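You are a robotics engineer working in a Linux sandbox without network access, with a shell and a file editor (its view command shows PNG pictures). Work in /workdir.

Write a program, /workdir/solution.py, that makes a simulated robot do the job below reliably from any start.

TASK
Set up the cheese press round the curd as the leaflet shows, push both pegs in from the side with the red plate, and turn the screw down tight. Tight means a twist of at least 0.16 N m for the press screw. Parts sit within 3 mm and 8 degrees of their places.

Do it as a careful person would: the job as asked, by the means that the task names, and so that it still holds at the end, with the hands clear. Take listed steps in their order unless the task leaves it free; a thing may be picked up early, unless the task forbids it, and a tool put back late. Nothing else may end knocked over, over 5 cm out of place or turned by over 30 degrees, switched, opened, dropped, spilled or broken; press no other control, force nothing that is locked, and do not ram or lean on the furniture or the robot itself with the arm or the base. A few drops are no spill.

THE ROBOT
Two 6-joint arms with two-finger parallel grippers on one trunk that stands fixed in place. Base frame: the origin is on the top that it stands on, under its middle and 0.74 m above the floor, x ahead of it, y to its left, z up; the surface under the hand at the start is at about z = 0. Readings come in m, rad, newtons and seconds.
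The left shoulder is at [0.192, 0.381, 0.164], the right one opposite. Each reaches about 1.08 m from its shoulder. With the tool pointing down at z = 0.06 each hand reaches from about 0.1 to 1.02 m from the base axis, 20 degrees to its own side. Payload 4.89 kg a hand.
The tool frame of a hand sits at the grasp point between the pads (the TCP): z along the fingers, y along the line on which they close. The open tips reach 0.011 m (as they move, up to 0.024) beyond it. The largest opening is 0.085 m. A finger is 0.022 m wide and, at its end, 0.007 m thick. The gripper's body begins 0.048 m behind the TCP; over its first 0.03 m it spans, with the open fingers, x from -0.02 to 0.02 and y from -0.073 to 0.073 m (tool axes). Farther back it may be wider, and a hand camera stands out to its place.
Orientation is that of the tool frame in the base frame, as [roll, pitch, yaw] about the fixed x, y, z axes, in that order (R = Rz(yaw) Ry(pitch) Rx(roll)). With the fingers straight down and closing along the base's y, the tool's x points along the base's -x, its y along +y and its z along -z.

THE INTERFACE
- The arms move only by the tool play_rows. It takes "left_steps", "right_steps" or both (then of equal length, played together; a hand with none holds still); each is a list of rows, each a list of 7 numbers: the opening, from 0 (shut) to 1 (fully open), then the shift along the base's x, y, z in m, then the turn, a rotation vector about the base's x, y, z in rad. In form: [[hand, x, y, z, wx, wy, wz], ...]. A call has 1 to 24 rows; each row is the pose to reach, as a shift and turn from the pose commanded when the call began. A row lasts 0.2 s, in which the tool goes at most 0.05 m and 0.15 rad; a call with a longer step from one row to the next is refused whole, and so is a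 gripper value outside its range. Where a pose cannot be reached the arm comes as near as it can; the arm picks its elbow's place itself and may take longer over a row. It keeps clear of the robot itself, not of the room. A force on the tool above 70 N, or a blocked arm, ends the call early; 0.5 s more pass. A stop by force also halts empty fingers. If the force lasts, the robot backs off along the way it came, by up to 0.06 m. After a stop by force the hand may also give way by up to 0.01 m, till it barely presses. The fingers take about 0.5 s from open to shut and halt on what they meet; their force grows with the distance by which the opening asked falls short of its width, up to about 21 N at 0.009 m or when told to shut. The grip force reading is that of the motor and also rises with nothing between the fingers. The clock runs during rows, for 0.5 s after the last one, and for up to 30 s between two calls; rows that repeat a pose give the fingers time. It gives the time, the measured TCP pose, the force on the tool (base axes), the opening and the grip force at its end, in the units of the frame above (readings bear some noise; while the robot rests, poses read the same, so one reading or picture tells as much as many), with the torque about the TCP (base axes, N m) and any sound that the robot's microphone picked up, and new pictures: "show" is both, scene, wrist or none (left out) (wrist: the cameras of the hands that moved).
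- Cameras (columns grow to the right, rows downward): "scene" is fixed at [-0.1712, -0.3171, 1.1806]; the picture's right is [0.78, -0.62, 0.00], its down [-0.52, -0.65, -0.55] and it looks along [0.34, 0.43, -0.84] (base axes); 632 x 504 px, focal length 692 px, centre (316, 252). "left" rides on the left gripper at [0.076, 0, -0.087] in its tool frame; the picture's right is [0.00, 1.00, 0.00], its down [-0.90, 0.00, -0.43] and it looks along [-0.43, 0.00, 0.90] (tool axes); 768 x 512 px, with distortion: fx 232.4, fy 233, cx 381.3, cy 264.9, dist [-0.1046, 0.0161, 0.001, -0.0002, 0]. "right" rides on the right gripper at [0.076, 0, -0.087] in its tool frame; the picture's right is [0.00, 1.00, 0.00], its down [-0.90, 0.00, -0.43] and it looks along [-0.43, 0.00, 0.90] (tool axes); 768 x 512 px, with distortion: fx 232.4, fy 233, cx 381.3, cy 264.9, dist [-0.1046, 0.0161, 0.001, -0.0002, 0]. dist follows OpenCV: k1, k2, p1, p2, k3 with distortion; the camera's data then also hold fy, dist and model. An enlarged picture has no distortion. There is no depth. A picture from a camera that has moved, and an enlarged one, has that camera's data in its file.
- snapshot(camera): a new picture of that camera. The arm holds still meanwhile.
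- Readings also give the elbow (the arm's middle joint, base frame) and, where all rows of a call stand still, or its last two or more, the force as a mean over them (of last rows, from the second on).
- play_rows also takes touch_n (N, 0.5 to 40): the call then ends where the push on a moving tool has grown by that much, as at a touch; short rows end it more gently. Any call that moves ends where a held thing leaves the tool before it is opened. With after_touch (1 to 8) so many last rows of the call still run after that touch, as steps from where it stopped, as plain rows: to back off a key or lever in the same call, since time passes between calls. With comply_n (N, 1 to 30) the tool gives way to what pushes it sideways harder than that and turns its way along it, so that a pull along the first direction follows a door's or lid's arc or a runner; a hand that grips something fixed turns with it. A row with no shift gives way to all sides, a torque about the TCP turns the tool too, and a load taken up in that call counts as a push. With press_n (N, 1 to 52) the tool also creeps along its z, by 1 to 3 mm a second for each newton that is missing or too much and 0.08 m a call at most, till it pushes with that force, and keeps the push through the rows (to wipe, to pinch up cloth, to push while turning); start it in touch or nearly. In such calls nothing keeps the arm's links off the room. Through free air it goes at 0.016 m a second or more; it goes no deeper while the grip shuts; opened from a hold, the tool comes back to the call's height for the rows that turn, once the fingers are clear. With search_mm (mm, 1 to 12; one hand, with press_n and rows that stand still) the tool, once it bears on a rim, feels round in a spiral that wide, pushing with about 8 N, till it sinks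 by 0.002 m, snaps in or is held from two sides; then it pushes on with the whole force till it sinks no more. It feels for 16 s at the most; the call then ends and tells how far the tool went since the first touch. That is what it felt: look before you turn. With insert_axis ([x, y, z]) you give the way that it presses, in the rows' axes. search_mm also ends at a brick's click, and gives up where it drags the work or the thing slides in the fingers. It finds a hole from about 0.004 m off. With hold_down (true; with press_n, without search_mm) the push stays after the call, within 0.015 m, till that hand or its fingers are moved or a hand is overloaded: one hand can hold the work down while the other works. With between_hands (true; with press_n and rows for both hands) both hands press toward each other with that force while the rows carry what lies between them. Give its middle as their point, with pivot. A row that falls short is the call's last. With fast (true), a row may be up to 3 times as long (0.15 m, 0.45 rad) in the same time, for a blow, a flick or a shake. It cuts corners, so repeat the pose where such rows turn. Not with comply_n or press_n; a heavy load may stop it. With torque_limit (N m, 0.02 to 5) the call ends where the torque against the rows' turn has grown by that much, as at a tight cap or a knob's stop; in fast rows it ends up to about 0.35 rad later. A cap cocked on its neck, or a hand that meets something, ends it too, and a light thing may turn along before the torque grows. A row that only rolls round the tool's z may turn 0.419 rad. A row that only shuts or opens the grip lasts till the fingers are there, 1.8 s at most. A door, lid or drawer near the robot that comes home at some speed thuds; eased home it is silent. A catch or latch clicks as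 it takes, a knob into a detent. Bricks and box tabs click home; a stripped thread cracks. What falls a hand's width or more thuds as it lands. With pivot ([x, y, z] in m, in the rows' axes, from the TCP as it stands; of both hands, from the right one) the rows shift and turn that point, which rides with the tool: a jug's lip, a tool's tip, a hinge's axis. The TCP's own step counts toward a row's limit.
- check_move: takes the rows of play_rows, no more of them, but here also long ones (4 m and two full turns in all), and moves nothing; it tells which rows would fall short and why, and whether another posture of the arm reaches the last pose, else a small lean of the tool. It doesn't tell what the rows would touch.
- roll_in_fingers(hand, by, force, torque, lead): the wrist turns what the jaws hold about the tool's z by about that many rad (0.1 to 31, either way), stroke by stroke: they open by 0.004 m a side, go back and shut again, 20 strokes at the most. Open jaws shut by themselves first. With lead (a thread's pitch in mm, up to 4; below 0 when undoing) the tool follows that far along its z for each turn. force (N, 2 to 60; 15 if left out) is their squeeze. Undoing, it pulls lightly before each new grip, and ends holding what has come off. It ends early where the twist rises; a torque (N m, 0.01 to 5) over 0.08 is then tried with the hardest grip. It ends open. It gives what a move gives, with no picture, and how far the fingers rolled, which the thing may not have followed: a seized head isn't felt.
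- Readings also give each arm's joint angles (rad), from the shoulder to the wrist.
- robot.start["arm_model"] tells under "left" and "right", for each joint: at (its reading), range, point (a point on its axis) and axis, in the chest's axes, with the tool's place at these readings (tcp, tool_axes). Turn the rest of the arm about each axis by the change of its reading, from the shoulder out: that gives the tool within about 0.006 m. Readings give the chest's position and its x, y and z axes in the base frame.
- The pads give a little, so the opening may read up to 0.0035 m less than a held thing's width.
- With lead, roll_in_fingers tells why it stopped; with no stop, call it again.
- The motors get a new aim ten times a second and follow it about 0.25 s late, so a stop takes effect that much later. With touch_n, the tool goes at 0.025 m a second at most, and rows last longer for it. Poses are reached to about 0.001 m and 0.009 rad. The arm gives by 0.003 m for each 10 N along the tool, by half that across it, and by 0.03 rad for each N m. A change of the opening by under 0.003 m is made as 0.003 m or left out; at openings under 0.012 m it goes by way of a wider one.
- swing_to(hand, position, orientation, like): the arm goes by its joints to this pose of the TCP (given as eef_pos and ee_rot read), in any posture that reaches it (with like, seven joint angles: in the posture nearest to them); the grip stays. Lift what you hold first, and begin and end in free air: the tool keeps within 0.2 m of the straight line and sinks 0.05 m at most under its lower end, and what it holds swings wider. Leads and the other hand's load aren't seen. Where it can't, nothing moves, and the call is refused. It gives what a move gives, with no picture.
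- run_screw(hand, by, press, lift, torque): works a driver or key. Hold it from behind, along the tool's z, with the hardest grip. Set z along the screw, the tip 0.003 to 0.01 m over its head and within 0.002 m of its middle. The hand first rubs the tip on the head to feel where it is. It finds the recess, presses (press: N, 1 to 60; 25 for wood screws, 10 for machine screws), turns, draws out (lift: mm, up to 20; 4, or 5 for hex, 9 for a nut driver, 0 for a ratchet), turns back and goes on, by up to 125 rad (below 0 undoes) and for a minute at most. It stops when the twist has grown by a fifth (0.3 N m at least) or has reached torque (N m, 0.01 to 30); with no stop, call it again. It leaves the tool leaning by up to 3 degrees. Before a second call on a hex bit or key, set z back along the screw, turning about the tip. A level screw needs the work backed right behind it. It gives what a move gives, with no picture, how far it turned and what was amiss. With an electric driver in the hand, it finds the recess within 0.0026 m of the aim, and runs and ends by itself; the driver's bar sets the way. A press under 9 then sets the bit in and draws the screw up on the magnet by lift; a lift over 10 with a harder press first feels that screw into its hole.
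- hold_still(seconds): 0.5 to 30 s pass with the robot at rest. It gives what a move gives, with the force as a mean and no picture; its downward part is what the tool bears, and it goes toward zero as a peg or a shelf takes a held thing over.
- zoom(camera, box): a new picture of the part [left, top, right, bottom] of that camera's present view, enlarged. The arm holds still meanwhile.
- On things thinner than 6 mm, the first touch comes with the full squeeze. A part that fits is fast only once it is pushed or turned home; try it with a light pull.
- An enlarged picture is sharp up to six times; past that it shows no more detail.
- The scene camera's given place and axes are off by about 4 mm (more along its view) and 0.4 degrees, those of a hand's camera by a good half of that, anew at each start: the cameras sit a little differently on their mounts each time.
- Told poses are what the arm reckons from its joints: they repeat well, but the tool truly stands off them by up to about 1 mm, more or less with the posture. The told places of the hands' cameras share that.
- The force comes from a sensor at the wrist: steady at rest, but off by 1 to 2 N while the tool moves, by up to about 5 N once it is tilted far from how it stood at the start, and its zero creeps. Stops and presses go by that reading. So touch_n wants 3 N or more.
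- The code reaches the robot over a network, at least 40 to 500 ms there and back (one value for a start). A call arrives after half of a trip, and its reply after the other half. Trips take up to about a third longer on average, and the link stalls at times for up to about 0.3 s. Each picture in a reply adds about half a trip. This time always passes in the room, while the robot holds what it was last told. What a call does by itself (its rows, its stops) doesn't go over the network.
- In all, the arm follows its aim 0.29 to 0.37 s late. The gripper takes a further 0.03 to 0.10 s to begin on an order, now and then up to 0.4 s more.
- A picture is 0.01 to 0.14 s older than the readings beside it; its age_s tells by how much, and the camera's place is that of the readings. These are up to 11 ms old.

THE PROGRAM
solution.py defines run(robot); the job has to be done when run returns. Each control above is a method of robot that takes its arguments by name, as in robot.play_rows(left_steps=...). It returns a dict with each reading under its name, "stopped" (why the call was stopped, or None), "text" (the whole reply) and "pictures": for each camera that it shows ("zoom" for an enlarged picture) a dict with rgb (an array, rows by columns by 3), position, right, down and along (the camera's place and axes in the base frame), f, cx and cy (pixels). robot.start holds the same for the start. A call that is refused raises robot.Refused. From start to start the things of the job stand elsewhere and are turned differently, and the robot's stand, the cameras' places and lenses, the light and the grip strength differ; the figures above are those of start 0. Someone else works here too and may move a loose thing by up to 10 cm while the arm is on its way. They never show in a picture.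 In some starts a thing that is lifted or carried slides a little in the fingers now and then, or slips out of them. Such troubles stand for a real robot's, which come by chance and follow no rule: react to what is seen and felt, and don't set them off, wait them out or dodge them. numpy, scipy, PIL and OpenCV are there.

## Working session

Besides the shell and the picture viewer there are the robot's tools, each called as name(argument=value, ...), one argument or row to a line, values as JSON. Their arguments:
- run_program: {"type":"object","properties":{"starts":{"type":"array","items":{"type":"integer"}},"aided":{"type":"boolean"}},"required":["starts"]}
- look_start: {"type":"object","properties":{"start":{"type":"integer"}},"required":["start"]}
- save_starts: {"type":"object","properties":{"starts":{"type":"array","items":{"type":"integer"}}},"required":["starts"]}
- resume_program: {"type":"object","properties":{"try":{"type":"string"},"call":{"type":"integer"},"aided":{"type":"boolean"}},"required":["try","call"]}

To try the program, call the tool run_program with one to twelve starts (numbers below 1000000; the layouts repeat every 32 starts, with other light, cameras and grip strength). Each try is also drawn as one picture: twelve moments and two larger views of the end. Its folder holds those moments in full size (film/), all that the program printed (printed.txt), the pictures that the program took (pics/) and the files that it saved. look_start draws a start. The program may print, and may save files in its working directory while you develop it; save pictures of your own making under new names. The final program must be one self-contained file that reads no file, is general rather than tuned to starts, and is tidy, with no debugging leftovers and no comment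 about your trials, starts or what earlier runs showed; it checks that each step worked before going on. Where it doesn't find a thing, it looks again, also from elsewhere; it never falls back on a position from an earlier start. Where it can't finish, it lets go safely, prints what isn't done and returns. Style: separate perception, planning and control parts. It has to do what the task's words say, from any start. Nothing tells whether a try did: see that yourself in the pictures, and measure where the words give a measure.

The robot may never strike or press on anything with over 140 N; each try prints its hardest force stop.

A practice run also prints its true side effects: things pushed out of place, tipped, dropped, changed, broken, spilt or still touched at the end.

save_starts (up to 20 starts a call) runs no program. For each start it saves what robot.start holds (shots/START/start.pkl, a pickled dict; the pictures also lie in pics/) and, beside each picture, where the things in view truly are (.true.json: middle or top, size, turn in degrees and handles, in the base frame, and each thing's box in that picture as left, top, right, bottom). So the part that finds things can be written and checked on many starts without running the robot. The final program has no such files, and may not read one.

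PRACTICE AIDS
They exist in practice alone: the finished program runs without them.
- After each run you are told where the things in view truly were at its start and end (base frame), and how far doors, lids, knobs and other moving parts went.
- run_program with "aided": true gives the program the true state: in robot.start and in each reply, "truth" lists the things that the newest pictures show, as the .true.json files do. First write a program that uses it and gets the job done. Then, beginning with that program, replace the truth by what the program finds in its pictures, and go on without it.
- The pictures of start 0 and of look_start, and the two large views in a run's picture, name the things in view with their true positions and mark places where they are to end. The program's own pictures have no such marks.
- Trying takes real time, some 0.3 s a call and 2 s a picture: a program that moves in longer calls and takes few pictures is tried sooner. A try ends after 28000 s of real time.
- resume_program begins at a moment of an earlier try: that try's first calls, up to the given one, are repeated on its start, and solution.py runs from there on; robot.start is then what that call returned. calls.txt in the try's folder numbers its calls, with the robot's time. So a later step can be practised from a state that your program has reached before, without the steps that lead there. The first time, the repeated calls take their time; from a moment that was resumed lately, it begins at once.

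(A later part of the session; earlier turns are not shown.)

```bash
cd /workdir && cat src/00_head.py src/10_geometry.py src/20_solids.py src/22_robot_shapes.py src/24_parts.py
```

```text
"""Assemble the cheese press round the curd, peg the beam and turn the screw down tight."""

import itertools
from collections import Counter, namedtuple
from contextlib import contextmanager
from functools import cached_property, lru_cache

import cv2
import numpy as np
from scipy import ndimage
from scipy.spatial import cKDTree
from scipy.spatial.transform import Rotation
# ======================================================================================
# Geometry: poses are 4 x 4 matrices, lengths are metres
# ======================================================================================

MM = 0.001
X, Y, Z = np.eye(3)


def unit(v):
    v = np.asarray(v, float)
    return v / np.maximum(np.linalg.norm(v, axis=-1, keepdims=True), 1e-12)


def pose(rotation=None, position=(0.0, 0.0, 0.0)):
    T = np.eye(4)
    if rotation is not None:
        T[:3, :3] = rotation
    T[:3, 3] = position
    return T


def shift(*v):
    return pose(position=v[0] if len(v) == 1 else v)


def turn(axis, angle=1.0):
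    return pose(cv2.Rodrigues(np.asarray(axis, float) * angle)[0])


def turn_about(point, rotvec):
    return shift(point) @ turn(rotvec) @ shift(-np.asarray(point))


def frame(origin, z, x):
    """The pose with this origin and z axis whose x axis lies as near to x as it can."""
    z = unit(z)
    y = np.cross(z, x)
    y = unit(y if np.linalg.norm(y) > 1e-6 else np.cross(z, np.roll(z, 1) + 0.1 * X))
    return pose(np.column_stack([np.cross(y, z), y, z]), origin)


def inverse(T):
    return pose(T[:3, :3].T, -T[:3, :3].T @ T[:3, 3])


def apply(T, points):
    return np.asarray(points) @ T[:3, :3].T + T[:3, 3]


def rotvec_between(A, B):
    """The turn, in base axes, that takes the orientation of A to that of B."""
    return Rotation.from_matrix(B[:3, :3] @ A[:3, :3].T).as_rotvec()


def angle_between(a, b):
    return float(np.arctan2(np.linalg.norm(np.cross(a, b)), np.dot(a, b)))


def swing(a, b):
    """The shortest turn that takes direction a to direction b, as a rotation vector."""
    return unit(np.cross(a, b)) * angle_between(a, b)


def distance(A, B):
    return float(np.linalg.norm(A[:3, 3] - B[:3, 3]))


def blend(A, B, t):
    T = turn(rotvec_between(A, B), t) @ A
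    T[:3, 3] = A[:3, 3] + t * (B[:3, 3] - A[:3, 3])
    return T


def line(A, B, step=0.01, angle_step=0.05):
    """Poses along the straight way from A (left out) to B."""
    n = max(1, int(np.ceil(max(distance(A, B) / step, np.linalg.norm(rotvec_between(A, B)) / angle_step))))
    return [blend(A, B, k / n) for k in range(1, n + 1)]


def wrap(angle):
    return (angle + np.pi) % (2 * np.pi) - np.pi
# ======================================================================================
# Solids: the shapes that parts and grippers are modelled from
# ======================================================================================

Ridges = namedtuple("Ridges", "point tangent normal1 normal2 radius")
Outline = namedtuple("Outline", "point tangent normal weight")


def join(items):
    return type(items[0])(*[np.concatenate(field) for field in zip(*items)])


def spread(length, spacing, least=2):
    """Fractions spread evenly over a length."""
    n = max(least, int(round(length / spacing)))
    return (np.arange(n) + 0.5) / n


def straight_ridge(a, b, normal1, normal2, radius, spacing):
    a, b = np.asarray(a, float), np.asarray(b, float)
    t = 0.06 + 0.88 * spread(np.linalg.norm(b - a), spacing, 4)[:, None]
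    same = np.ones_like(t)
    return Ridges(a + t * (b - a), same * unit(b - a), same * normal1, same * normal2, same[:, 0] * radius)


class Solid:
    """A shape in its own frame, which stands at `place` in the frame of its body."""

    def __init__(self, colour, place, low, high):
        self.colour = colour
        self.place = np.eye(4) if place is None else place
        self.unplace = inverse(self.place)
        self.low, self.high = np.asarray(low, float), np.asarray(high, float)

    def depth(self, points):
        """Signed distance from the surface, negative inside."""
        return self.local_depth(apply(self.unplace, points))

    def placed(self, ridges):
        R = self.place[:3, :3].T
        return Ridges(apply(self.place, ridges.point), ridges.tangent @ R, ridges.normal1 @ R,
                      ridges.normal2 @ R, ridges.radius)

    def corners(self):
        return apply(self.place, list(itertools.product(*zip(self.low, self.high))))

    @cached_property
    def hull(self):
        """Points whose convex hull is about that of the solid."""
        return np.vstack([self.ridges(0.008).point, self.corners() if isinstance(self, Block) else np.zeros((0, 3))])

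    def limbs(self, eye, spacing):
        """Where a curved surface turns away from the eye."""
        return []


class Block(Solid):
    """A box with rounded edges, or with a bevel (inset, height) round its top."""

    def __init__(self, low, high, colour="black", radius=0.0, bevel=None, place=None):
        super().__init__(colour, place, low, high)
        self.middle, self.half = (self.low + self.high) / 2, (self.high - self.low) / 2
        self.radius, self.bevel = radius, bevel

    def local_depth(self, points):
        q = np.abs(points - self.middle) - self.half + self.radius
        outside = np.maximum(q, 0)
        d = (np.sqrt(np.einsum("...i,...i", outside, outside)) - self.radius
             + np.minimum(np.maximum(np.maximum(q[..., 0], q[..., 1]), q[..., 2]), 0))
        if self.bevel:
            nz, nr = unit(self.bevel)
            side = np.maximum(q[..., 0], q[..., 1]) - self.radius
            d = np.maximum(d, nr * side + nz * (points[..., 2] - self.high[2] + self.bevel[1]))
        return d

    def ridges(self, spacing):
        found = []
        axes = np.eye(3)
        for i, s, t in itertools.product(range(3), (-1, 1), (-1, 1)):
            j, k = (i + 1) % 3, (i + 2) % 3
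            n1, n2 = s * axes[j], t * axes[k]
            centre = self.middle + (n1 + n2) * (self.half - self.radius)
            reach = axes[i] * (self.half - self.radius)
            if self.bevel and (n1 + n2)[2] > 0:
                side = n1 + n2 - Z
                slope = unit(side * self.bevel[1] + Z * self.bevel[0])
                foot, brim = centre - Z * self.bevel[1], centre - side * self.bevel[0]
                short = reach - axes[i] * self.bevel[0]
                found += [straight_ridge(foot - reach, foot + reach, side, slope, 0, spacing),
                          straight_ridge(brim - short, brim + short, slope, Z, 0, spacing)]
            else:
                found.append(straight_ridge(centre - reach, centre + reach, n1, n2, self.radius, spacing))
        return self.placed(join(found))

    def skin(self, spacing):
        points, normals = [], []
        for i, s in itertools.product(range(3), (-1, 1)):
            ticks = [self.low[a] + 2 * self.half[a] * spread(2 * self.half[a], spacing) for a in range(3)]
            ticks[i] = [self.middle[i] + s * self.half[i]]
            points.append(np.array(list(itertools.product(*ticks))))
            normals.append(np.tile(s * np.eye(3)[i], (len(points[-1]), 1)))
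        return apply(self.place, np.vstack(points)), np.vstack(normals) @ self.place[:3, :3].T


class Lathe(Solid):
    """A solid of revolution about z. Its profile is a counter-clockwise loop of (r, z[, rounding])."""

    def __init__(self, profile, colour=None, place=None):
        self.start = np.array([v[:2] for v in profile], float)
        self.rounding = np.array([v[2] if len(v) > 2 else 0.0 for v in profile])
        self.step = np.roll(self.start, -1, 0) - self.start
        self.normal = unit(self.step[:, ::-1] * [1, -1])
        self.faces = np.flatnonzero(2 * self.start[:, 0] + self.step[:, 0] > 0)
        r = self.start[:, 0].max()
        super().__init__(colour, place, (-r, -r, self.start[:, 1].min()), (r, r, self.start[:, 1].max()))

    def rounded(self, i):
        """The centre of the rounding at a vertex, and the normals of the faces that meet there."""
        n1, n2 = self.normal[i - 1], self.normal[i]
        return self.start[i] - self.rounding[i] * (n1 + n2) / (1 + n1 @ n2), n1, n2

    @cached_property
    def section(self):
        """The profile with its roundings cut off, as rows of (r, z, step in r, step in z)."""
        points = []
        for i, radius in enumerate(self.rounding):
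            centre, n1, n2 = self.rounded(i)
            points += [centre + radius * unit(n) for n in (n1, n1 + n2, n2)] if radius else [centre]
        rows = np.hstack([points, np.roll(points, -1, 0) - points])
        return rows[2 * rows[:, 0] + rows[:, 2] > 0]

    def local_depth(self, points):
        r, z = np.hypot(points[..., 0], points[..., 1]), points[..., 2]
        nearest = np.full(r.shape, np.inf)
        inside = np.zeros(r.shape, bool)
        for r0, z0, dr, dz in self.section:
            pr, pz = r - r0, z - z0
            t = np.clip((pr * dr + pz * dz) / (dr * dr + dz * dz), 0, 1)
            nearest = np.minimum(nearest, (pr - t * dr) ** 2 + (pz - t * dz) ** 2)
            if dz:
                inside ^= ((pz < 0) != (pz < dz)) & (pr < pz * dr / dz)
        return np.where(inside, -1, 1) * np.sqrt(nearest)

    @staticmethod
    def revolve(rz, angles):
        rz = np.broadcast_to(rz, (len(angles), 2))
        return np.column_stack([rz[:, 0] * np.cos(angles), rz[:, 0] * np.sin(angles), rz[:, 1]])

    def ridges(self, spacing):
        found = []
        for i in np.flatnonzero(self.start[:, 0] > 0):
            centre, n1, n2 = self.rounded(i)
            a = 2 * np.pi * spread(2 * np.pi * self.start[i, 0], spacing, 16)
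            found.append(Ridges(self.revolve(centre, a), self.revolve((1, 0), a + np.pi / 2), self.revolve(n1, a),
                                self.revolve(n2, a), np.full(len(a), self.rounding[i])))
        return self.placed(join(found))

    def limbs(self, eye, spacing):
        eye = apply(self.unplace, eye)
        R = self.place[:3, :3].T
        found = []
        for i in self.faces:
            (r, z), (nr, nz), length = self.start[i], self.normal[i], np.linalg.norm(self.step[i])
            cosine = (nr * r - nz * (eye[2] - z)) / (nr * np.hypot(eye[0], eye[1]) + 1e-12)
            if nr > 0.3 and abs(cosine) < 0.95 and length > 3 * MM:
                rz = self.start[i] + (0.1 + 0.8 * spread(length, spacing / 2)[:, None]) * self.step[i]
                for sign in (-1, 1):
                    a = np.full(len(rz), np.arctan2(eye[1], eye[0]) + sign * np.arccos(cosine))
                    found.append(Outline(apply(self.place, self.revolve(rz, a)),
                                         self.revolve(unit(self.step[i]), a) @ R,
                                         self.revolve(self.normal[i], a) @ R, np.ones(len(a))))
        return found

    def skin(self, spacing):
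        points, normals = [], []
        for i in self.faces:
            for k, t in enumerate(spread(np.linalg.norm(self.step[i]), spacing, 1)):
                rz = self.start[i] + t * self.step[i]
                a = 2 * np.pi * spread(2 * np.pi * rz[0], spacing, 6) + k + i
                points.append(self.revolve(rz, a))
                normals.append(self.revolve(self.normal[i], a))
        return apply(self.place, np.vstack(points)), np.vstack(normals) @ self.place[:3, :3].T


class Star(Lathe):
    """A disc with rounded edges whose rim waves in and out by `wave`; it is solid out to the lobes' tips."""

    def __init__(self, radius, low, high, rounding, lobes, wave, colour):
        super().__init__([(0, low), (radius, low, rounding), (radius, high, rounding), (0, high)], colour)
        self.lobes, self.wave = lobes, wave

    def inset(self, points):
        """How far the rim lies inside the circle of the tips, in the direction of points."""
        return self.wave * (1 - np.cos(self.lobes * np.arctan2(points[..., 1], points[..., 0])))

    def local_depth(self, points):
        return super().local_depth(points + self.inset(points)[..., None] * unit(points * [1, 1, 0]))

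    def ridges(self, spacing):
        r = super().ridges(spacing)
        out = unit(r.point * [1, 1, 0])
        rim = r.point + (r.radius - self.inset(r.point))[:, None] * out
        slope = -self.wave * self.lobes * np.sin(self.lobes * np.arctan2(out[:, 1], out[:, 0]))
        tangent = unit(r.tangent * np.hypot(rim[:, :1], rim[:, 1:2]) + slope[:, None] * out)
        side = np.cross(tangent, Z)
        normals = [np.where(np.abs(n[:, 2:]) > 0.5, n, side) for n in (r.normal1, r.normal2)]
        return Ridges(rim - r.radius[:, None] * side, tangent, *normals, r.radius)

    def limbs(self, eye, spacing):
        return []


class Body:
    """Solids joined together, less the holes cut from them; solids without a colour are not looked for."""

    def __init__(self, solids, holes=(), spacing=3 * MM):
        self.solids, self.holes, self.spacing = list(solids), list(holes), spacing
        corners = np.vstack([s.corners() for s in self.solids])
        self.low, self.high = corners.min(0), corners.max(0)
        self.middle = (self.low + self.high) / 2
        self.radius = np.linalg.norm(self.high - self.middle)

    def depth(self, points, within=np.inf):
        """Signed distance of points; beyond `within` it is only a lower bound."""
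        points = np.asarray(points)
        gap = np.maximum(np.abs(points - self.middle) - (self.high - self.middle), 0)
        d = np.sqrt(np.einsum("...i,...i", gap, gap))
        near = d <= within
        if near.any():
            p = points[near]
            exact = np.min([s.depth(p) for s in self.solids], axis=0)
            for hole in self.holes:
                exact = np.maximum(exact, -hole.depth(p))
            d[near] = exact
        return d

    @cached_property
    def ridges(self):
        found = [s.ridges(self.spacing) for s in self.solids if s.colour]
        for hole in self.holes:
            rim = hole.ridges(self.spacing / 2)
            mouth = np.abs(np.min([s.depth(rim.point) for s in self.solids], axis=0)) < 0.2 * MM
            rim = Ridges(*[field[mouth] for field in rim])
            opens1 = (np.min([s.depth(rim.point + MM * rim.normal1) for s in self.solids], axis=0) > 0.5 * MM)[:, None]
            found.append(rim._replace(normal1=np.where(opens1, rim.normal1, -rim.normal1),
                                      normal2=np.where(opens1, -rim.normal2, rim.normal2)))
        return join(found)

    def outline(self, eye):
        """The edges that may show to an eye at this place, hidden or not."""
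        r = self.ridges
        sight = unit(eye - r.point)
        facing1, facing2 = np.sum(r.normal1 * sight, 1) > 0, np.sum(r.normal2 * sight, 1) > 0
        crest = unit(r.normal1 + r.normal2)
        across = unit(np.cross(r.tangent, sight))
        across *= np.sign(np.sum(across * crest, 1))[:, None]
        contour = facing1 != facing2
        normal = np.where(contour[:, None], across, crest)
        weight = np.where(contour, 1.0, np.where(r.radius > 0, 0.05, 0.6))
        keep = facing1 | facing2
        found = Outline((r.point + r.radius[:, None] * normal)[keep], r.tangent[keep], normal[keep], weight[keep])
        return join([found] + [limb for s in self.solids for limb in s.limbs(eye, self.spacing)])

    def skin(self, spacing):
        """Points on the outside, with their normals and colours."""
        points, normals, colours = [], [], []
        for s in self.solids:
            p, n = s.skin(spacing)
            outside = (self.depth(p + 0.6 * MM * n) > 0.3 * MM) & (self.depth(p) < 1.2 * MM)
            points.append(p[outside])
            normals.append(n[outside])
            colours += [s.colour] * int(outside.sum())
        return np.vstack(points), np.vstack(normals), np.array(colours, object)


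def hidden(points, eye, things):
    """Which points are screened from the eye by one of the (body, pose) things."""
    reach = np.linalg.norm(eye - points, axis=1)
    sight = (eye - points) / reach[:, None]
    steps = np.concatenate([0.5 * MM * 1.15 ** np.arange(28), np.arange(0.025, 0.2, 0.004), np.arange(0.2, 0.7, 0.012)])
    slack = np.minimum(0.015 * steps, MM) - 0.1 * MM
    screened = np.zeros(len(points), bool)
    for body, T in things:
        to_middle = apply(T, body.middle) - points
        along = np.clip(np.sum(to_middle * sight, 1), 0, reach)
        rays = np.flatnonzero(~screened & (np.linalg.norm(to_middle - along[:, None] * sight, axis=1) < body.radius))
        ray, step = np.nonzero((np.abs(steps - along[rays, None]) < body.radius) & (steps < reach[rays, None] - 0.015))
        ray = rays[ray]
        samples = apply(inverse(T), points[ray] + steps[step, None] * sight[ray])
        screened[ray[body.depth(samples, MM) < slack[step]]] = True
    return screened
# ======================================================================================
# The robot's own shape
# ======================================================================================

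FULL_GAP = 0.0853
CAMERA_MOUNT = frame((0.0756, 0, -0.087), (-0.4307, 0, 0.9025), Y)
TOOL_DOWN = frame((0, 0, 0), -Z, -X)


def finger_reach(gap):
    """How far the finger tips stand beyond the tool's origin at an opening."""
    return 0.011 - 0.044 + np.sqrt(0.0575 ** 2 - (0.037 - (FULL_GAP - gap) / 2) ** 2)


def bar(a, b, width, thickness):
    """A link of the gripper, between two points (y, z) of the tool frame."""
    a, b = np.array([0, *a]), np.array([0, *b])
    half = np.array([width, thickness, thickness]) / 2
    return Block(-half, half + np.linalg.norm(b - a) * Z, radius=0.45 * thickness, place=frame(a, b - a, X))


def finger_pads(gap):
    y, tip = gap / 2, finger_reach(gap)
    return [Block((-0.011, y, tip - 0.038), (0.011, y + 0.0073, tip), place=turn(Z, a)) for a in (0, np.pi)]


@lru_cache(None)
def gripper_body(gap_mm):
    """The gripper in the tool frame, for an opening in whole millimetres."""
    gap = gap_mm * MM
    y, tip, shut = gap / 2, finger_reach(gap), 1 - gap / FULL_GAP
    solids = finger_pads(gap)
    elbow = (0.063 - 0.012 * shut ** 1.5, -0.088 + 0.024 * shut)
    for a in (0, np.pi):
        solids.append(Block((-0.008, y + 0.007, tip - 0.045), (0.008, y + 0.0138, tip - 0.0065), place=turn(Z, a)))
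    for s in (-1, 1):
        inner, outer = (s * (y + 0.0075), tip - 0.043), (s * (y + 0.026), tip - 0.051)
        solids += [bar(inner, (s * 0.013, -0.078), 0.036, 0.012), bar(inner, outer, 0.026, 0.012),
                   bar(outer, (s * elbow[0], elbow[1]), 0.027, 0.013)]
    solids += [Block((-0.017, -0.022, -0.075), (0.017, 0.022, -0.049)),
               Block((-0.02, -0.05, -0.095), (0.02, 0.05, -0.066), radius=0.012)]
    return Body(solids)


def spheres_in(block):
    """Spheres (x, y, z, radius) that fill a block."""
    radius = block.half.min()
    ticks = [np.linspace(lo + radius, hi - radius, int(np.ceil((hi - lo - 2 * radius) / (1.9 * radius) - 0.01)) + 1)
             for lo, hi in zip(block.low, block.high)]
    centres = apply(block.place, list(itertools.product(*ticks)))
    return np.column_stack([centres, np.full(len(centres), radius)])


@lru_cache(None)
def hand_spheres(gap_mm):
    """Rows of (x, y, z, radius, margin) that stand for the gripper and its camera."""
    solids = gripper_body(gap_mm).solids
    corners = np.vstack([pad.corners() for pad in solids[:2]])
    groups = [(np.column_stack([corners, np.zeros(len(corners))]), MM),
              (np.vstack([spheres_in(s) for s in solids[:4]]), 1.2 * MM),
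              (np.vstack([spheres_in(s) for s in solids[4:]]), 3 * MM),
              (np.array([[0, 0, -0.105, 0.04], [0, 0, -0.135, 0.043], [-0.042, 0, -0.105, 0.022],
                         [0.05, 0, -0.11, 0.02], [0.082, -0.01, -0.099, 0.024], [0.082, 0.01, -0.099, 0.024]]), 8 * MM)]
    return np.vstack([np.column_stack([rows, np.full(len(rows), margin)]) for rows, margin in groups])


def arm_capsules(kinematics, q):
    """The arm's links as (start, end, radius), from the shoulder to the wrist, for rows of joint angles."""
    c = kinematics.chain(q)
    side, link, elbow, wrist, knuckle = (c[k] for k in ("side", "link", "elbow", "wrist", "knuckle"))
    base, tool_z = kinematics.base + 0 * side, c["tool"][:, :3, 2]
    offset = kinematics.shoulder_offset * side
    return [(base + 0.05 * side, base + 0.158 * side, 0.062), (base + offset, elbow + offset, 0.052),
            (elbow + 0.02 * side, elbow + 0.155 * side, 0.06), (elbow, wrist, 0.042),
            (wrist - 0.015 * side, wrist + 0.11 * side, 0.042), (knuckle - 0.11 * link, knuckle, 0.042),
            (knuckle - 0.02 * tool_z, knuckle + 0.085 * tool_z, 0.042)]


def stand_capsules(bases):
    """What of the robot never moves: the arms' columns and the camera pole between them."""
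    found = [((0, 0, 0), (0, 0, 0.03), 0.05), ((-0.08, 0, 0.075), (0.025, 0, 0.075), 0.035),
             ((-0.01, 0, 0.08), (-0.2, 0, 0.9), 0.025)]
    for base in bases:
        found += [(base * [1, 1, 0], base * [1, 1, 0.1], 0.078), (base * [1, 1, 0.3], base + 0.012 * Z, 0.062)]
    return [Capsule(*c) for c in found]


class Capsule:
    """A round-ended rod in the base frame; it screens and collides like a body."""

    def __init__(self, start, end, thickness):
        self.start, self.span = np.ravel(start).astype(float), np.ravel(end) - np.ravel(start)
        self.thickness = thickness
        self.middle = self.start + self.span / 2
        self.radius = np.linalg.norm(self.span) / 2 + thickness

    def depth(self, points, within=None):
        p = points - self.start
        p = p - np.clip(p @ self.span / (self.span @ self.span), 0, 1)[..., None] * self.span
        return np.sqrt(np.einsum("...i,...i", p, p)) - self.thickness
# ======================================================================================
# The kit: each part's shape in millimetres, with z up as it stands in the finished press
# ======================================================================================


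def profile(colour, *vertices, place=None):
    return Lathe([tuple(MM * v for v in vertex) for vertex in vertices], colour, place)


def plank(half_x, half_y, low, high, colour="wood", x=0.0, y=0.0, radius=0.0, bevel=None, place=None):
    return Block(MM * np.array([x - half_x, y - half_y, low]), MM * np.array([x + half_x, y + half_y, high]),
                 colour, MM * radius, bevel and tuple(MM * v for v in bevel), place)


def tipped(degrees, axis=X):
    return turn(axis, np.radians(degrees))


BASE_TOP, POST_SPAN = 0.036, 0.088
POST_FOOT, POST_SHOULDER, POST_HOLE = 0.024, 0.143, 0.171
BEAM_SIDE, PEG_SHAFT, PEG_LENGTH = 0.018, 0.045, 0.061
SCREW_KNOB, SCREW_PITCH = 0.08, 1.75 * MM

BODIES = {
    "base": Body([plank(118, 68, 0, 36, radius=3), plank(40, 0.4, 6, 30, "red", y=-68),
                  profile("wood", (52, 36), (56.8, 36), (56, 40.8), (53.4, 40.8), (52, 38))],
                 [plank(9, 10.1, 11, 36, x=x) for x in (-88, 88)]),
    "dish": Body([profile("steel", (0, 0), (50, 0), (58, 24), (55.8, 24), (48.6, 3.8), (42, 3.8), (41.2, 7.9),
                          (39.8, 7.9), (38.8, 3.8), (0, 3.8))]),
    "drainer": Body([profile("blue", (0, 0), (38, 0), (38, 18), (35.3, 18), (34.1, 16), (34.1, 5), (0, 5))]),
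    "curd": Body([profile("cream", (0, 0), (28, 0, 3.9), (28, 36, 3.9), (0, 36))]),
    "hoop": Body([profile("white", (29.8, 0), (33.4, 0), (33.4, 51.8, 0.8), (29.8, 51.8))]),
    "follower": Body([profile("blue", (0, 0), (29.4, 0), (29.4, 10), (11, 10), (11, 30.5), (9.6, 33), (0, 33))]),
    "block": Body([profile("brown", (0, 11.7), (11.5, 11.7), (12, 0), (20, 0), (19.7, 24, 2.5), (0, 24)),
                   profile("brass", (0, 24), (11, 24), (11, 25.6), (0, 25.6))]),
    "post": Body([plank(14, 15, 24, 143, radius=2), plank(8.7, 9.8, 0, 24), plank(9, 10, 143, 191, bevel=(1.9, 2.4))],
                 [profile(None, (0, -10), (4.1, -10), (4.1, 10), (0, 10), place=shift(POST_HOLE * Z) @ tipped(90))]),
    "beam": Body([plank(112, 18, 0, 23.5, radius=2),
                  profile("brass", (6.4, 23.5), (14, 23.5), (14, 28.2), (7.8, 28.2), (6.4, 26.2))],
                 [plank(9.3, 10.3, 0, 23.5, x=x) for x in (-88, 88)]
                 + [profile(None, (0, -1), (6.3, -1), (6.3, 30), (0, 30))]),
    "peg": Body([profile("red", (0, 0), (2.1, 0), (3.8, 4.8), (3.8, 45), (7.8, 45), (7.8, 60.8, 1.2), (0, 60.8))],
                spacing=1.5 * MM),
    "screw": Body([profile("steel", (0, 0), (5, 0), (5, 3), (5.9, 4), (5.9, 62), (0, 62)),
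                   profile("black", (0, 62), (9.8, 62), (9.8, 72.5), (0, 72.5)),
                   Star(25.9 * MM, 72.5 * MM, 87.5 * MM, 2 * MM, 6, 2.4 * MM, "black")], spacing=2 * MM),
    "leaflet": Body([plank(210, 152, -1, 0, "paper", y=152, place=shift(-0.0965 * Y) @ tipped(60.6)),
                     plank(210, 73, 0, 80, None, y=23), plank(210, 42, 80, 160, None, y=38),
                     plank(210, 12, 160, 230, None, y=47)], spacing=10 * MM),
    "holder": Body([plank(88, 32, 0, 34, "brown", radius=2)], spacing=5 * MM),
    "rest": Body([plank(34, 30, 0, 5, "brown"), plank(34, 14, 5, 14, "brown", y=10)]),
    "saucer": Body([profile("green", (0, 0), (44, 0), (45.5, 8), (0, 8))]),
}

KIT = ("base", "dish", "drainer", "curd", "hoop", "follower", "block", "post", "post", "beam", "peg", "peg", "screw")
BYSTANDERS = ("leaflet", "leaflet", "holder", "rest", "saucer")

# How many equal turns about z leave a thing the same; the others are round.
FOLDS = {"base": 1, "post": 2, "beam": 2, "leaflet": 1, "holder": 2, "rest": 1}

# The ways in which a thing can rest besides upright.
TOPPLED = {"drainer": [tipped(180)], "curd": [tipped(90)], "hoop": [tipped(90)], "block": [tipped(90), tipped(180)],
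           "follower": [tipped(132), tipped(180)], "post": [tipped(90), tipped(90, Y)],
           "peg": [tipped(83.5), tipped(180)], "screw": [tipped(74.5), tipped(180)]}


@lru_cache(None)
def skin_of(kind):
    """Points on a thing's outside, with their normals and colours."""
    body = BODIES[kind]
    return body.skin(np.clip(body.radius / 14, 2 * MM, 20 * MM))


def lowest_point(kind, T):
    body = BODIES[kind]
    ridges = body.ridges
    return (apply(T, ridges.point)[:, 2] - ridges.radius).min()


@lru_cache(None)
def rests_of(kind):
    """The poses in which a thing rests on the plane z = 0 with its middle over the origin."""
    centred = [R @ shift(-BODIES[kind].middle) for R in [np.eye(4)] + TOPPLED.get(kind, [])]
    return [shift(-lowest_point(kind, T) * Z) @ T for T in centred]


def symmetries(kind):
    """The turns that leave a thing the same."""
    count = FOLDS.get(kind, 24)
    turns = [turn(Z, 2 * np.pi * k / count) for k in range(count)]
    if kind in ("curd", "hoop"):
        turns += [T @ turn_about(BODIES[kind].middle, np.pi * X) for T in turns]
    return np.array(turns)


def corners_of(body, T):
    return apply(T, list(itertools.product(*zip(body.low, body.high))))
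```

```bash
cd /workdir && cat src/30_camera.py src/34_finder.py src/40_scene.py
```

```text
# ======================================================================================
# Perception: pictures, and fitting the models' edges to them
# ======================================================================================


# Ranges of warmth, greenness and brightness, as logarithms relative to the table's colour.
COLOURS = {"table": ((-0.14, 0.17), (-0.05, 0.05), (-1.0, 0.6)), "blue": ((-2, -0.14), (-0.12, 0.06), (-3, 1)),
           "green": ((-2, 0.1), (0.12, 1), (-2, 1)), "red": ((0.3, 3), (-1, -0.13), (-2, 1)),
           "wood": ((0.42, 1.3), (0.005, 0.17), (-1.0, 1)), "brass": ((0.35, 3), (0.0, 0.5), (-1.4, 1)),
           "brown": ((0.48, 1.4), (-0.12, -0.005), (-1.6, 0.1)), "cream": ((0.36, 0.72), (0.0, 0.09), (-0.6, 1)),
           "white": ((0.17, 0.5), (-0.04, 0.03), (-0.9, 1)), "paper": ((0.2, 0.7), (-0.04, 0.07), (-0.3, 1)),
           "steel": ((0.15, 0.62), (-0.045, 0.035), (-2, 1)), "black": ((-0.1, 0.58), (-0.08, 0.05), (-3, -0.55))}
COLOUR_SOFTNESS = (0.1, 0.025, 0.2)


def tints_of(rgb):
    r, g, b = np.moveaxis(np.log(np.asarray(rgb, np.float32) + 10), -1, 0)
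    return np.stack([r - b, g - (r + b) / 2, (r + g + b) / 3], -1)


def likeness(tints, colour):
    """How well tints go with a colour, from 0 to 1."""
    (low, high), soft = np.float32(COLOURS[colour]).T, np.float32(COLOUR_SOFTNESS)
    a, b, c = np.moveaxis(np.clip(np.minimum(tints - low, high - tints) / soft + 0.5, 0, 1), -1, 0)
    return a * b * c


class Camera:
    """How a camera truly sits on its mount, and the tint in which it shows the table."""

    def __init__(self):
        self.correction = np.eye(4)
        self.doubt = np.array([2.5 * MM] * 3 + [0.004] * 3)
        self.samples = []

    def learn_table(self, rgb):
        tints = tints_of(rgb[::6, ::6]).reshape(-1, 3)
        self.samples.append(tints[(tints[:, 0] < -0.1) & (tints[:, 2] > 4.2)])

    def table_tint(self, tints):
        """The table's tint in one picture, whose exposure is its own."""
        table = np.median(np.vstack(self.samples), 0)
        tints = tints[::4, ::4].reshape(-1, 3)
        alike = (np.abs(tints - table) < (0.08, 0.03, 0.8)).all(1)
        return np.float32([*table[:2], np.percentile(tints[alike, 2], 60) if alike.mean() > 0.03 else table[2]])


class View:
    """One undistorted picture with its camera, the tools' poses and the robot's shapes at that moment."""

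    def __init__(self, picture, camera, told, tools, screens):
        self.rgb = np.ascontiguousarray(picture["rgb"], np.uint8)
        self.camera, self.told, self.tools, self.screens = camera, told, tools, screens
        self.lens = np.array([[picture["f"], 0, picture["cx"] - 0.5], [0, picture["f"], picture["cy"] - 0.5], [0, 0, 1]])
        self.size = np.array(self.rgb.shape[1::-1])
        self.levels = {}

    @property
    def pose(self):
        return self.told @ self.camera.correction

    @property
    def eye(self):
        return self.pose[:3, 3]

    @cached_property
    def tints(self):
        tints = tints_of(cv2.GaussianBlur(self.rgb, (0, 0), 0.8))
        return tints - self.camera.table_tint(tints)

    @cached_property
    def unscreened(self):
        """A mask of the pixels that show no part of the robot."""
        columns, rows = np.meshgrid(*[np.arange(3.5, n, 8) for n in self.size])
        rays = unit(np.stack([columns, rows, 1 + 0 * rows], -1).reshape(-1, 3) @ (self.pose[:3, :3] @ np.linalg.inv(self.lens)).T)
        far = np.minimum(self.eye[2] / np.maximum(-rays[:, 2], 1e-3), 0.85)[:, None]
        robot = hidden(self.eye + far * rays, self.eye, self.screens) | hidden(self.eye + 0.16 * rays, self.eye, self.screens)
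        robot = cv2.dilate(robot.reshape(rows.shape).astype(np.float32), np.ones((3, 3)))
        return 1 - cv2.resize(robot, tuple(self.size), interpolation=cv2.INTER_LINEAR).round()

    def project(self, points):
        """Pixel positions of points; far outside the picture for those behind the camera."""
        p = apply(inverse(self.pose), points) @ self.lens.T
        return np.where(p[..., 2:] > 0.01, p[..., :2] / np.maximum(p[..., 2:], 0.01), -1e4)

    def shows(self, pixels, border=2):
        return np.all((pixels >= border) & (pixels <= self.size - 1 - border), -1)

    def colours_at(self, pixels, blur):
        """Colours at an array of pixel positions, in the picture smoothed by about `blur` pixels."""
        level = max(0, int(round(2 * np.log2(max(blur, 0.7) / 0.7))))
        if level not in self.levels:
            self.levels[level] = cv2.GaussianBlur(self.rgb.astype(np.float32), (0, 0), 0.7 * 2 ** (level / 2))
        return cv2.remap(self.levels[level], pixels.astype(np.float32), None, cv2.INTER_LINEAR,
                         borderMode=cv2.BORDER_REPLICATE)


class Guess:
    """A body's pose, in the base frame or in the frame of the tool that carries it.

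    `doubt` holds the spreads of its shift and turn along the axes of `pivot`."""

    def __init__(self, body, T, doubt, pivot=None, carrier=None):
        self.body, self.T, self.carrier = body, T, carrier
        self.doubt = np.asarray(doubt, float)
        self.pivot = shift(apply(T, body.middle)) if pivot is None else pivot
        self.moved = np.zeros(6)
        self.support, self.seen = 0.0, 0.0

    def carried(self, view, T):
        return view.tools[self.carrier] @ T if self.carrier else T

    def move(self, step):
        self.T = self.pivot @ shift(step[:3]) @ turn(step[3:]) @ inverse(self.pivot) @ self.T
        self.pivot = self.pivot @ shift(step[:3])
        self.moved += step


Probes = namedtuple("Probes", "point slope weight scale offsets strength")


def probe_edges(view, body, T, screens, span):
    """Look for edges in the picture, up to `span` to each side of the body's visible outline."""
    outline = body.outline(apply(inverse(T), view.eye))
    point, tangent, normal = apply(T, outline.point), outline.tangent @ T[:3, :3].T, outline.normal @ T[:3, :3].T
    keep = view.shows(view.project(point), 4)
    keep[keep] = ~hidden(point[keep] + 0.3 * MM * normal[keep], view.eye, [(body, T)] + screens)
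    if keep.sum() < 4:
        return None
    point, tangent, weight = point[keep], tangent[keep], outline.weight[keep]
    pixel = view.project(point)
    motion = np.stack([(view.project(point + 1e-5 * axis) - pixel) / 1e-5 for axis in np.eye(3)], -1)
    along = np.einsum("nij,nj->ni", motion, tangent)
    across = unit(along)[:, ::-1] * [1, -1]
    slope = np.einsum("ni,nij->nj", across, motion)
    scale = np.linalg.norm(slope, axis=1)
    weight = weight * np.clip(np.linalg.norm(along, axis=1) / scale, 0, 1)

    reach = max(span * np.median(scale), 4.0)
    stride = max(reach / 24, 0.5)
    ticks = np.arange(-int(reach / stride) - 2, int(reach / stride) + 3) * stride
    rung = unit(along) * max(stride, min(0.4 * MM * np.median(scale), 2.5))
    profile = sum(view.colours_at((pixel + k * rung)[:, None] + ticks[:, None] * across[:, None], stride)
                  for k in (-1, 0, 1)) / 3
    profile = np.log(profile + 25)
    change = (profile[:, 2:] - profile[:, :-2]) / (2 * stride) * max(stride, 1.0)
    bright = change.mean(-1)
    contrast = np.sqrt(bright ** 2 + 3 * np.sum((change - bright[..., None]) ** 2, -1))
    before, here, after = contrast[:, :-2], contrast[:, 1:-1], contrast[:, 2:]
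    peaks = np.where((here > before) & (here >= after), here, 0)
    best = np.argsort(-peaks, axis=1)[:, :6]
    before, here, after, peaks = (np.take_along_axis(a, best, 1) for a in (before, here, after, peaks))
    offsets = ticks[2:-2][best] + stride * np.clip(0.5 * (after - before) / (2 * here - before - after + 1e-9), -1, 1)
    strength = peaks ** 2 / (peaks ** 2 + 0.025 ** 2) * np.sqrt(peaks / (peaks.max(1, keepdims=True) + 1e-9))
    return Probes(point, slope, weight, scale, offsets, strength)


def twist_slopes(probes, pivot):
    """How each probe's edge moves in the picture with a shift and turn along the pivot's axes."""
    lever = np.cross(probes.point - pivot[:3, 3], probes.slope)
    return np.hstack([probes.slope @ pivot[:3, :3], lever @ pivot[:3, :3]])


def fit_edges(guesses, views, scenery=(), spans=(6 * MM, 2.5 * MM, MM), cameras=()):
    """Move the guesses (and correct the given cameras) till their edges meet those in the views.

    Each guess is left with `support`, the share of its outline that was found."""
    doubt = np.concatenate([g.doubt for g in guesses] + [c.doubt for c in cameras])
    corrected = np.zeros(6 * len(cameras))
    for span in spans:
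        found, rows, owner = [], [], []
        for view, (i, guess) in itertools.product(views, enumerate(guesses)):
            screens = [(g.body, g.carried(view, g.T)) for g in guesses if g is not guess] + list(scenery) + view.screens
            probes = probe_edges(view, guess.body, guess.carried(view, guess.T), screens, span)
            if probes is not None:
                row = np.zeros((len(probes.point), len(doubt)))
                row[:, 6 * i:6 * i + 6] = twist_slopes(probes, guess.carried(view, guess.pivot))
                if view.camera in cameras:
                    column = 6 * (len(guesses) + cameras.index(view.camera))
                    row[:, column:column + 6] = -twist_slopes(probes, view.pose)
                found.append(probes)
                rows.append(row)
                owner += [i] * len(row)
        if not found:
            for guess in guesses:
                guess.support = guess.seen = 0.0
            return guesses
        probes, slopes, owner = join(found), np.vstack(rows), np.array(owner)
        moved = np.concatenate([g.moved for g in guesses] + [corrected])
        noise = np.hypot(0.4 * MM * probes.scale, 1.0)
        step = np.zeros(len(doubt))
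        for width in np.geomspace(0.6 * span, 0.15 * span, 14):
            sigma = np.maximum(width * probes.scale, 0.9)
            share = probes.strength * np.exp(-0.5 * ((probes.offsets - (slopes @ step)[:, None]) / sigma[:, None]) ** 2)
            total = share.sum(1)
            target = np.sum(share * probes.offsets, 1) / (total + 1e-12)
            weight = probes.weight * total / (total + 0.15) / (noise ** 2 + sigma ** 2)
            step = np.linalg.solve((slopes.T * weight) @ slopes + np.diag(doubt ** -2),
                                   slopes.T @ (weight * target) - moved * doubt ** -2)
        miss = np.abs(probes.offsets - (slopes @ step)[:, None]) / np.maximum(0.5 * MM * probes.scale, 1.2)[:, None]
        met = np.max(np.minimum(1.5 * probes.strength, 1) * np.exp(-0.5 * miss ** 4), 1)
        for i, guess in enumerate(guesses):
            guess.move(step[6 * i:6 * i + 6])
            weight = probes.weight[owner == i]
            guess.seen = weight.sum()
            guess.support = float(weight @ met[owner == i] / (guess.seen + 5))
        corrected += step[6 * len(guesses):]
        for camera, change in zip(cameras, step[6 * len(guesses):].reshape(-1, 6)):
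            camera.correction = camera.correction @ shift(change[:3]) @ turn(change[3:])
    return guesses


def colour_votes(kind, T, view, scenery):
    """For the points of a thing's surface that a view should show: their colours, and how well the view agrees."""
    points, normals, colours = skin_of(kind)
    points, normals = apply(T, points), normals @ T[:3, :3].T
    pixels = view.project(points)
    shown = view.shows(pixels) & (np.sum(normals * unit(view.eye - points), 1) > 0.25) & colours.astype(bool)
    shown[shown] = ~hidden(points[shown] + MM * normals[shown], view.eye, [(BODIES[kind], T)] + scenery + view.screens)
    columns, rows = np.round(pixels[shown]).astype(int).T
    tints, colours = view.tints[rows, columns], colours[shown]
    votes = np.zeros(len(colours))
    for colour in set(colours):
        votes[colours == colour] = likeness(tints[colours == colour], colour)
    return colours, votes


def colour_match(kind, T, views, scenery):
    """The share of a thing's surface that has the right colour in the views."""
    votes = np.concatenate([colour_votes(kind, T, view, scenery)[1] for view in views])
    return votes.sum() / (len(votes) + 2)
# ======================================================================================
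# Perception: finding things on the table
# ======================================================================================

Sighting = namedtuple("Sighting", "kind T score")


def silhouette(view, sighting, grow=2):
    """A mask of the pixels that a thing covers, grown a little."""
    mask = np.zeros(view.size[::-1], np.float32)
    for solid in BODIES[sighting.kind].solids:
        pixels = view.project(apply(sighting.T, solid.hull))
        pixels = np.round(pixels[pixels[:, 0] > -1e4]).astype(np.int32)
        if solid.colour and len(pixels):
            cv2.fillConvexPoly(mask, cv2.convexHull(pixels), 1)
    return cv2.dilate(mask, np.ones((2 * grow + 1, 2 * grow + 1)))


def unexplained(view, known):
    """A mask of the pixels that show neither the robot nor a known thing in its own colours."""
    mask = view.unscreened.copy()
    for sighting in known:
        covered = silhouette(view, sighting) > 0
        colours = {solid.colour for solid in BODIES[sighting.kind].solids if solid.colour}
        mask[covered] *= 0 if "paper" in colours else 1 - np.max([likeness(view.tints[covered], c) for c in colours], 0)
    return mask


class Layers:
    """Level slices of the space over a part of the table, coloured as the unmasked parts of views show them."""

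    def __init__(self, views, masks, low, high, cell=3 * MM):
        self.views, self.masks, self.low, self.cell = views, masks, np.asarray(low, float), cell
        self.shape = tuple(np.round((high - self.low) / cell).astype(int))
        self.pictures, self.sheets = {None: masks}, {}

    def summed(self, pictures, z):
        """One picture for each view, laid on the level z and added up."""
        cells = np.array([[0, self.cell, self.low[0]], [self.cell, 0, self.low[1]], [0, 0, z], [0, 0, 1]])
        return sum(cv2.warpPerspective(picture, view.lens @ inverse(view.pose)[:3] @ cells, self.shape[::-1],
                                       flags=cv2.INTER_LINEAR | cv2.WARP_INVERSE_MAP)
                   for view, picture in zip(self.views, pictures))

    def sheet(self, colour, level):
        """For each cell of a level: the share of the views that show this colour there (None: their number)."""
        if colour not in self.pictures:
            self.pictures[colour] = [mask * likeness(view.tints, colour) for view, mask in zip(self.views, self.masks)]
        if (colour, level) not in self.sheets:
            total = self.summed(self.pictures[colour], level * self.cell)
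            self.sheets[colour, level] = (total / (self.sheet(None, level) + 0.2) if colour else total).astype(np.float16)
        return self.sheets[colour, level]

    def match(self, template, cells, yaw):
        """How well a template fits with its middle over each of the cells."""
        points, colours, weights = template
        steps = np.round(apply(turn(Z, yaw), points) / self.cell).astype(int)
        score = np.zeros(len(cells[0]), np.float32)
        for (i, j, level), colour, weight in zip(steps, colours, weights):
            flat = (cells[0] + i) * self.shape[1] + cells[1] + j
            score += np.float32(weight) * self.sheet(colour, level).take(flat, mode="clip")
        return score


def template_of(kind, rest):
    """Points that should show the thing's colours (weights over 0) and points beside it that should not."""
    points, normals, colours = (a[skin_of(kind)[2].astype(bool)] for a in skin_of(kind))
    reach = np.clip(BODIES[kind].radius / 8, 6 * MM, 0.02)
    points, normals = apply(rest, points), normals @ rest[:3, :3].T
    inside, beside = points - MM * normals, points + reach * unit(normals * [1, 1, 0])
    clear = cKDTree(points[:, :2]).query(beside[:, :2])[0] > 0.7 * reach
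    groups = [(inside, np.flatnonzero(normals[:, 2] > -0.45), 1.0), (beside, np.flatnonzero(clear), -0.7)]
    rng = np.random.default_rng(0)
    groups = [(p, rng.permutation(chosen)[:60], weight) for p, chosen, weight in groups]
    return (np.vstack([p[chosen] for p, chosen, _ in groups]), np.concatenate([colours[chosen] for _, chosen, _ in groups]),
            np.concatenate([np.full(len(chosen), weight / max(len(chosen), 1)) for _, chosen, weight in groups]))


def candidates(layers, kind, rest, count):
    """The poses of this way of resting that go best with the colours."""
    body, template = BODIES[kind], template_of(kind, rest)
    points, colours, weights = template
    k = np.argmin(np.hypot(points[:, 0], points[:, 1]) + (weights < 0) + (colours != Counter(colours).most_common(1)[0][0]))
    spread_by = int(np.hypot(*points[k, :2]) / layers.cell) + 1
    likely = ndimage.maximum_filter(layers.sheet(colours[k], round(points[k, 2] / layers.cell)) > 0.4, 2 * spread_by + 3)
    stride = max(1, int(body.radius / 0.06))
    cells = tuple(stride * c for c in np.nonzero(likely[::stride, ::stride]))
    if not len(cells[0]):
        return []
    upright = abs(rest[2, 2]) > 0.99
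    span = 2 * np.pi / (FOLDS.get(kind, np.inf) if upright else 1)
    width = np.hypot(points[:, 0], points[:, 1]).max()
    yaws = np.linspace(0, span, max(1, int(span * width / (2.2 * stride * layers.cell))), endpoint=False)
    scores = np.array([layers.match(template, cells, yaw) for yaw in yaws])
    places = np.column_stack(cells) * layers.cell + layers.low
    found = []
    while len(found) < count and scores.max() > 0.3:
        a, c = np.unravel_index(np.argmax(scores), scores.shape)
        found.append(shift(*places[c], 0) @ turn(Z, yaws[a]) @ rest)
        alike = np.abs(wrap(yaws - yaws[a])) < (4 if upright and kind != "rest" else 2.2)
        scores[np.ix_(alike, np.linalg.norm(places - places[c], axis=1) < 0.7 * width + 0.01)] = 0
    return found


def resting_guess(kind, T, spread=0.01, give=1.0):
    """A guess that a thing is about here and rests as it does now; `give` loosens its height and lean."""
    body, axis = BODIES[kind], T[:3, 2]
    middle = apply(T, body.middle)
    if abs(axis[2]) > 0.9:
        spin = 1e-4 if kind not in FOLDS and kind != "screw" else 0.2
        return Guess(body, T, [spread, spread, 0.7 * MM * give, 0.004 * give, 0.004 * give, spin],
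                     shift(*middle[:2], lowest_point(kind, T)))
    roll = 0.3 if kind == "screw" else 0.004 * give
    return Guess(body, T, [0.7 * MM * give, spread, spread, 0.2, 0.008 * give, roll], frame(middle, axis, Z))


def nearest_views(views, kind, T, scenery, count=5):
    """The views that show a thing best."""
    points = apply(T, skin_of(kind)[0][::len(skin_of(kind)[0]) // 12])

    def merit(view):
        pixels = view.project(points)
        shown = view.shows(pixels, 5)
        shown[shown] = view.unscreened[tuple(pixels[shown].astype(int).T[::-1])] > 0
        shown[shown] = ~hidden(points[shown], view.eye, scenery)
        return shown.mean() ** 2 * view.lens[0, 0] / np.linalg.norm(view.eye - points.mean(0)) * (shown.mean() > 0.3)

    merits = np.array([merit(view) for view in views])
    return [views[i] for i in np.argsort(-merits)[:count] if merits[i] > 0]


def settle(kind, T, views, scenery, spread=0.01, give=1.0, spans=(7 * MM, 3 * MM, 1.5 * MM)):
    """Fits a thing to the views from a rough pose; the score tells how well its edges and colours then agree."""
    if not views:
        return Sighting(kind, T, 0.0)
    guess = resting_guess(kind, T, spread, give)
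    fit_edges([guess], views, scenery, spans)
    return Sighting(kind, guess.T, guess.support * colour_match(kind, guess.T, views, scenery) ** 0.5)


def polish(sighting, views, scenery):
    """The best fit among a sighting and the poses that look much like it, propped-up ones included."""
    kind, best = sighting.kind, sighting
    views = nearest_views(views, kind, sighting.T, scenery)
    turns = {"post": (90, 45, 135) if sighting.T[2, 2] > 0.9 else (90,), "screw": (20, 40)}.get(kind, ())
    for degrees in turns:
        T = sighting.T @ tipped(degrees, Z)
        best = max(best, settle(kind, T, views, scenery), key=lambda s: s.score)
    propped = settle(kind, best.T, views, scenery, give=12)
    if propped.score > best.score + 0.06 and lowest_point(kind, propped.T) > -3 * MM:
        best = propped
    if kind == "base":
        best = max((best._replace(T=best.T @ turn(Z, a)) for a in (0, np.pi)), key=lambda s: red_plate_votes(s.T, views))
    return best


def red_plate_votes(T, views):
    """How much speaks for the base's red plate being where this pose has it."""
    votes = [colour_votes("base", T, view, []) for view in views]
    return sum(np.sum(agreed[colours == "red"] - 0.3) for colours, agreed in votes)


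def overlap(a, b):
    """How much two sighted things would stand in each other, from 0 to 1."""
    def share(p, q):
        points = apply(inverse(q.T) @ p.T, skin_of(p.kind)[0] - MM * skin_of(p.kind)[1])
        return np.mean(BODIES[q.kind].depth(points, MM) < 0)

    return max(share(a, b), share(b, a))


def find_things(views, wanted, known, low, high, least, floors=(0.0,)):
    """Looks for things of the wanted kinds within a rectangle; `known` holds the sightings of others."""
    missing, found, fitted = Counter(wanted), [], []
    layers = Layers(views, [unexplained(view, known) for view in views], low, high)
    scenery = [(BODIES[sighting.kind], sighting.T) for sighting in known]
    for kind, count in missing.items():
        for rest, floor in itertools.product(rests_of(kind), floors):
            for T in candidates(layers, kind, shift(floor * Z) @ rest, count + 1):
                rough = Sighting(kind, T, 0.0)
                if not any(overlap(rough, other) > 0.3 for other in known):
                    fitted.append(settle(kind, T, nearest_views(views, kind, T, scenery, 4), scenery))
    for sighting in sorted(fitted, key=lambda sighting: -sighting.score):
        if missing[sighting.kind] and sighting.score > least - 0.2 and all(overlap(sighting, o) < 0.1 for o in known + found):
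            sighting = polish(sighting, views, scenery + [(BODIES[other.kind], other.T) for other in found])
            if sighting.score > least:
                found.append(sighting)
                missing[sighting.kind] -= 1
    return found


def map_table(views, known, low, high, cell):
    """Where the table ends on the left, and over each cell the height of whatever unknown thing stands there."""
    masks = [view.unscreened * np.maximum(likeness(view.tints, "table"),
                                          1 - np.max([silhouette(view, sighting, 3) for sighting in known], 0)) for view in views]
    layers = Layers(views, masks, low, high, cell)
    seen, bare = layers.sheet(None, 0) > 0.9, layers.sheet("table", 0) > 0.5
    edge = np.flatnonzero(bare.sum(0) > 0.3 * seen.sum(0) + 10).max()
    heights = np.zeros(layers.shape)
    for level in range(1, int(0.28 / cell)):
        count, table = layers.sheet(None, level).astype(float), layers.sheet("table", level)
        filled = table * (count + 0.2) < np.maximum(0.5, 0.12 * count)
        if level == 1:
            standing = ndimage.binary_opening(filled & (count > 1.5), np.ones((2, 2)))
            standing[:, edge - 2:] = standing[:int((-0.05 - low[0]) / cell)] = False
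            near = ndimage.binary_dilation(standing, iterations=2)
        standing &= filled
        heights[standing | (near & filled & (count > 2.5) & (level * cell < 0.09))] = (level + 0.5) * cell
    covered = np.zeros(layers.shape, np.uint8)
    for sighting in known:
        cells = np.round((apply(sighting.T, skin_of(sighting.kind)[0])[:, :2] - low) / cell)
        cv2.fillConvexPoly(covered, cv2.convexHull(cells[:, ::-1].astype(np.int32)), 1)
    heights[ndimage.binary_dilation(covered, iterations=3)] = 0
    return low[1] + edge * cell, heights + 0.005 * (heights > 0)
# ======================================================================================
# Perception: what is known of the table
# ======================================================================================


class Thing:
    """A thing of a known kind. T is its pose, or None while it is in a hand or its whereabouts are unknown.

    A part that sits in the press is `fitted`; `side` then tells the two posts and the two pegs apart."""

    def __init__(self, kind):
        self.kind, self.body = kind, BODIES[kind]
        self.T, self.held, self.fitted, self.side = None, False, False, 0

    @property
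    def middle(self):
        return apply(self.T, self.body.middle)

    @property
    def corners(self):
        return corners_of(self.body, self.T)


class Scene:
    """The kit's parts, the other known things, and a map of whatever else stands on the table."""

    LOW, HIGH, CELL = np.array([-0.1, -0.95, 0.0]), np.array([0.7, 0.9, 0.4]), 0.005
    WALL = 0.715

    def __init__(self, bases):
        self.parts = [Thing(kind) for kind in KIT]
        self.bystanders = [Thing(kind) for kind in BYSTANDERS]
        self.base = self.parts[0]
        self.stand = stand_capsules(bases)
        self.left_edge = 0.45
        self.clutter = None

    def known(self, ignore=()):
        return [thing for thing in self.parts + self.bystanders if thing.T is not None and thing not in ignore]

    def scenery(self, ignore=()):
        return [(thing.body, thing.T) for thing in self.known(ignore)]

    def missing(self):
        return [part for part in self.parts if part.T is None and not part.held]

    def fitted(self, kind, side=0):
        return next((part for part in self.parts if part.fitted and part.kind == kind and part.side == side), None)

    def press(self):
        return [self.base] + [part for part in self.parts if part.fitted]

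    def move_press(self, T):
        """Puts the base at a new pose, together with all that sits on it."""
        change = T @ inverse(self.base.T)
        for part in self.press():
            part.T = change @ part.T

    def find(self, things, views, least, low=LOW, high=HIGH, floors=(0.0,)):
        """Looks in the views for those of the things whose whereabouts are unknown."""
        things = [thing for thing in things if thing.T is None and not thing.held]
        if things:
            for sighting in find_things(views, [thing.kind for thing in things], self.known(), low[:2], high[:2], least, floors):
                next(thing for thing in things if thing.kind == sighting.kind and thing.T is None).T = sighting.T

    def map_rest(self, views):
        """Maps the table's left edge and all that is not among the known things."""
        self.left_edge, heights = map_table(views, self.known(), self.LOW[:2], self.HIGH[:2], self.CELL)
        self.set_clutter(heights)

    def set_clutter(self, heights):
        solid = np.arange(0, self.HIGH[2], self.CELL) < heights[..., None]
        if solid.any():
            self.clutter = ((ndimage.distance_transform_edt(~solid) - 0.5) * self.CELL).astype(np.float32)

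    def distance(self, points, within, ignore=()):
        """How far points are from things, the wall and the doorway beside the table; a lower bound beyond `within`."""
        flat = points.reshape(-1, 3)
        within = np.broadcast_to(within, points.shape[:-1]).ravel()
        free = np.minimum(self.WALL - flat[:, 0], np.maximum(flat[:, 0] - 0.03, self.left_edge + 0.12 - flat[:, 1]))
        low = np.flatnonzero(flat[:, 2] < 0.29 + within)
        if self.clutter is not None:
            cells = (flat[low] - self.LOW) / self.CELL
            free[low] = np.minimum(free[low], ndimage.map_coordinates(self.clutter, cells.T, order=1, mode="nearest"))
        for thing in self.known(ignore):
            offset = flat[low] - thing.middle
            near = low[np.einsum("ij,ij->i", offset, offset) < (thing.body.radius + within[low]) ** 2]
            if len(near):
                free[near] = np.minimum(free[near], thing.body.depth(apply(inverse(thing.T), flat[near]), within[near]))
        return free.reshape(points.shape[:-1])
```

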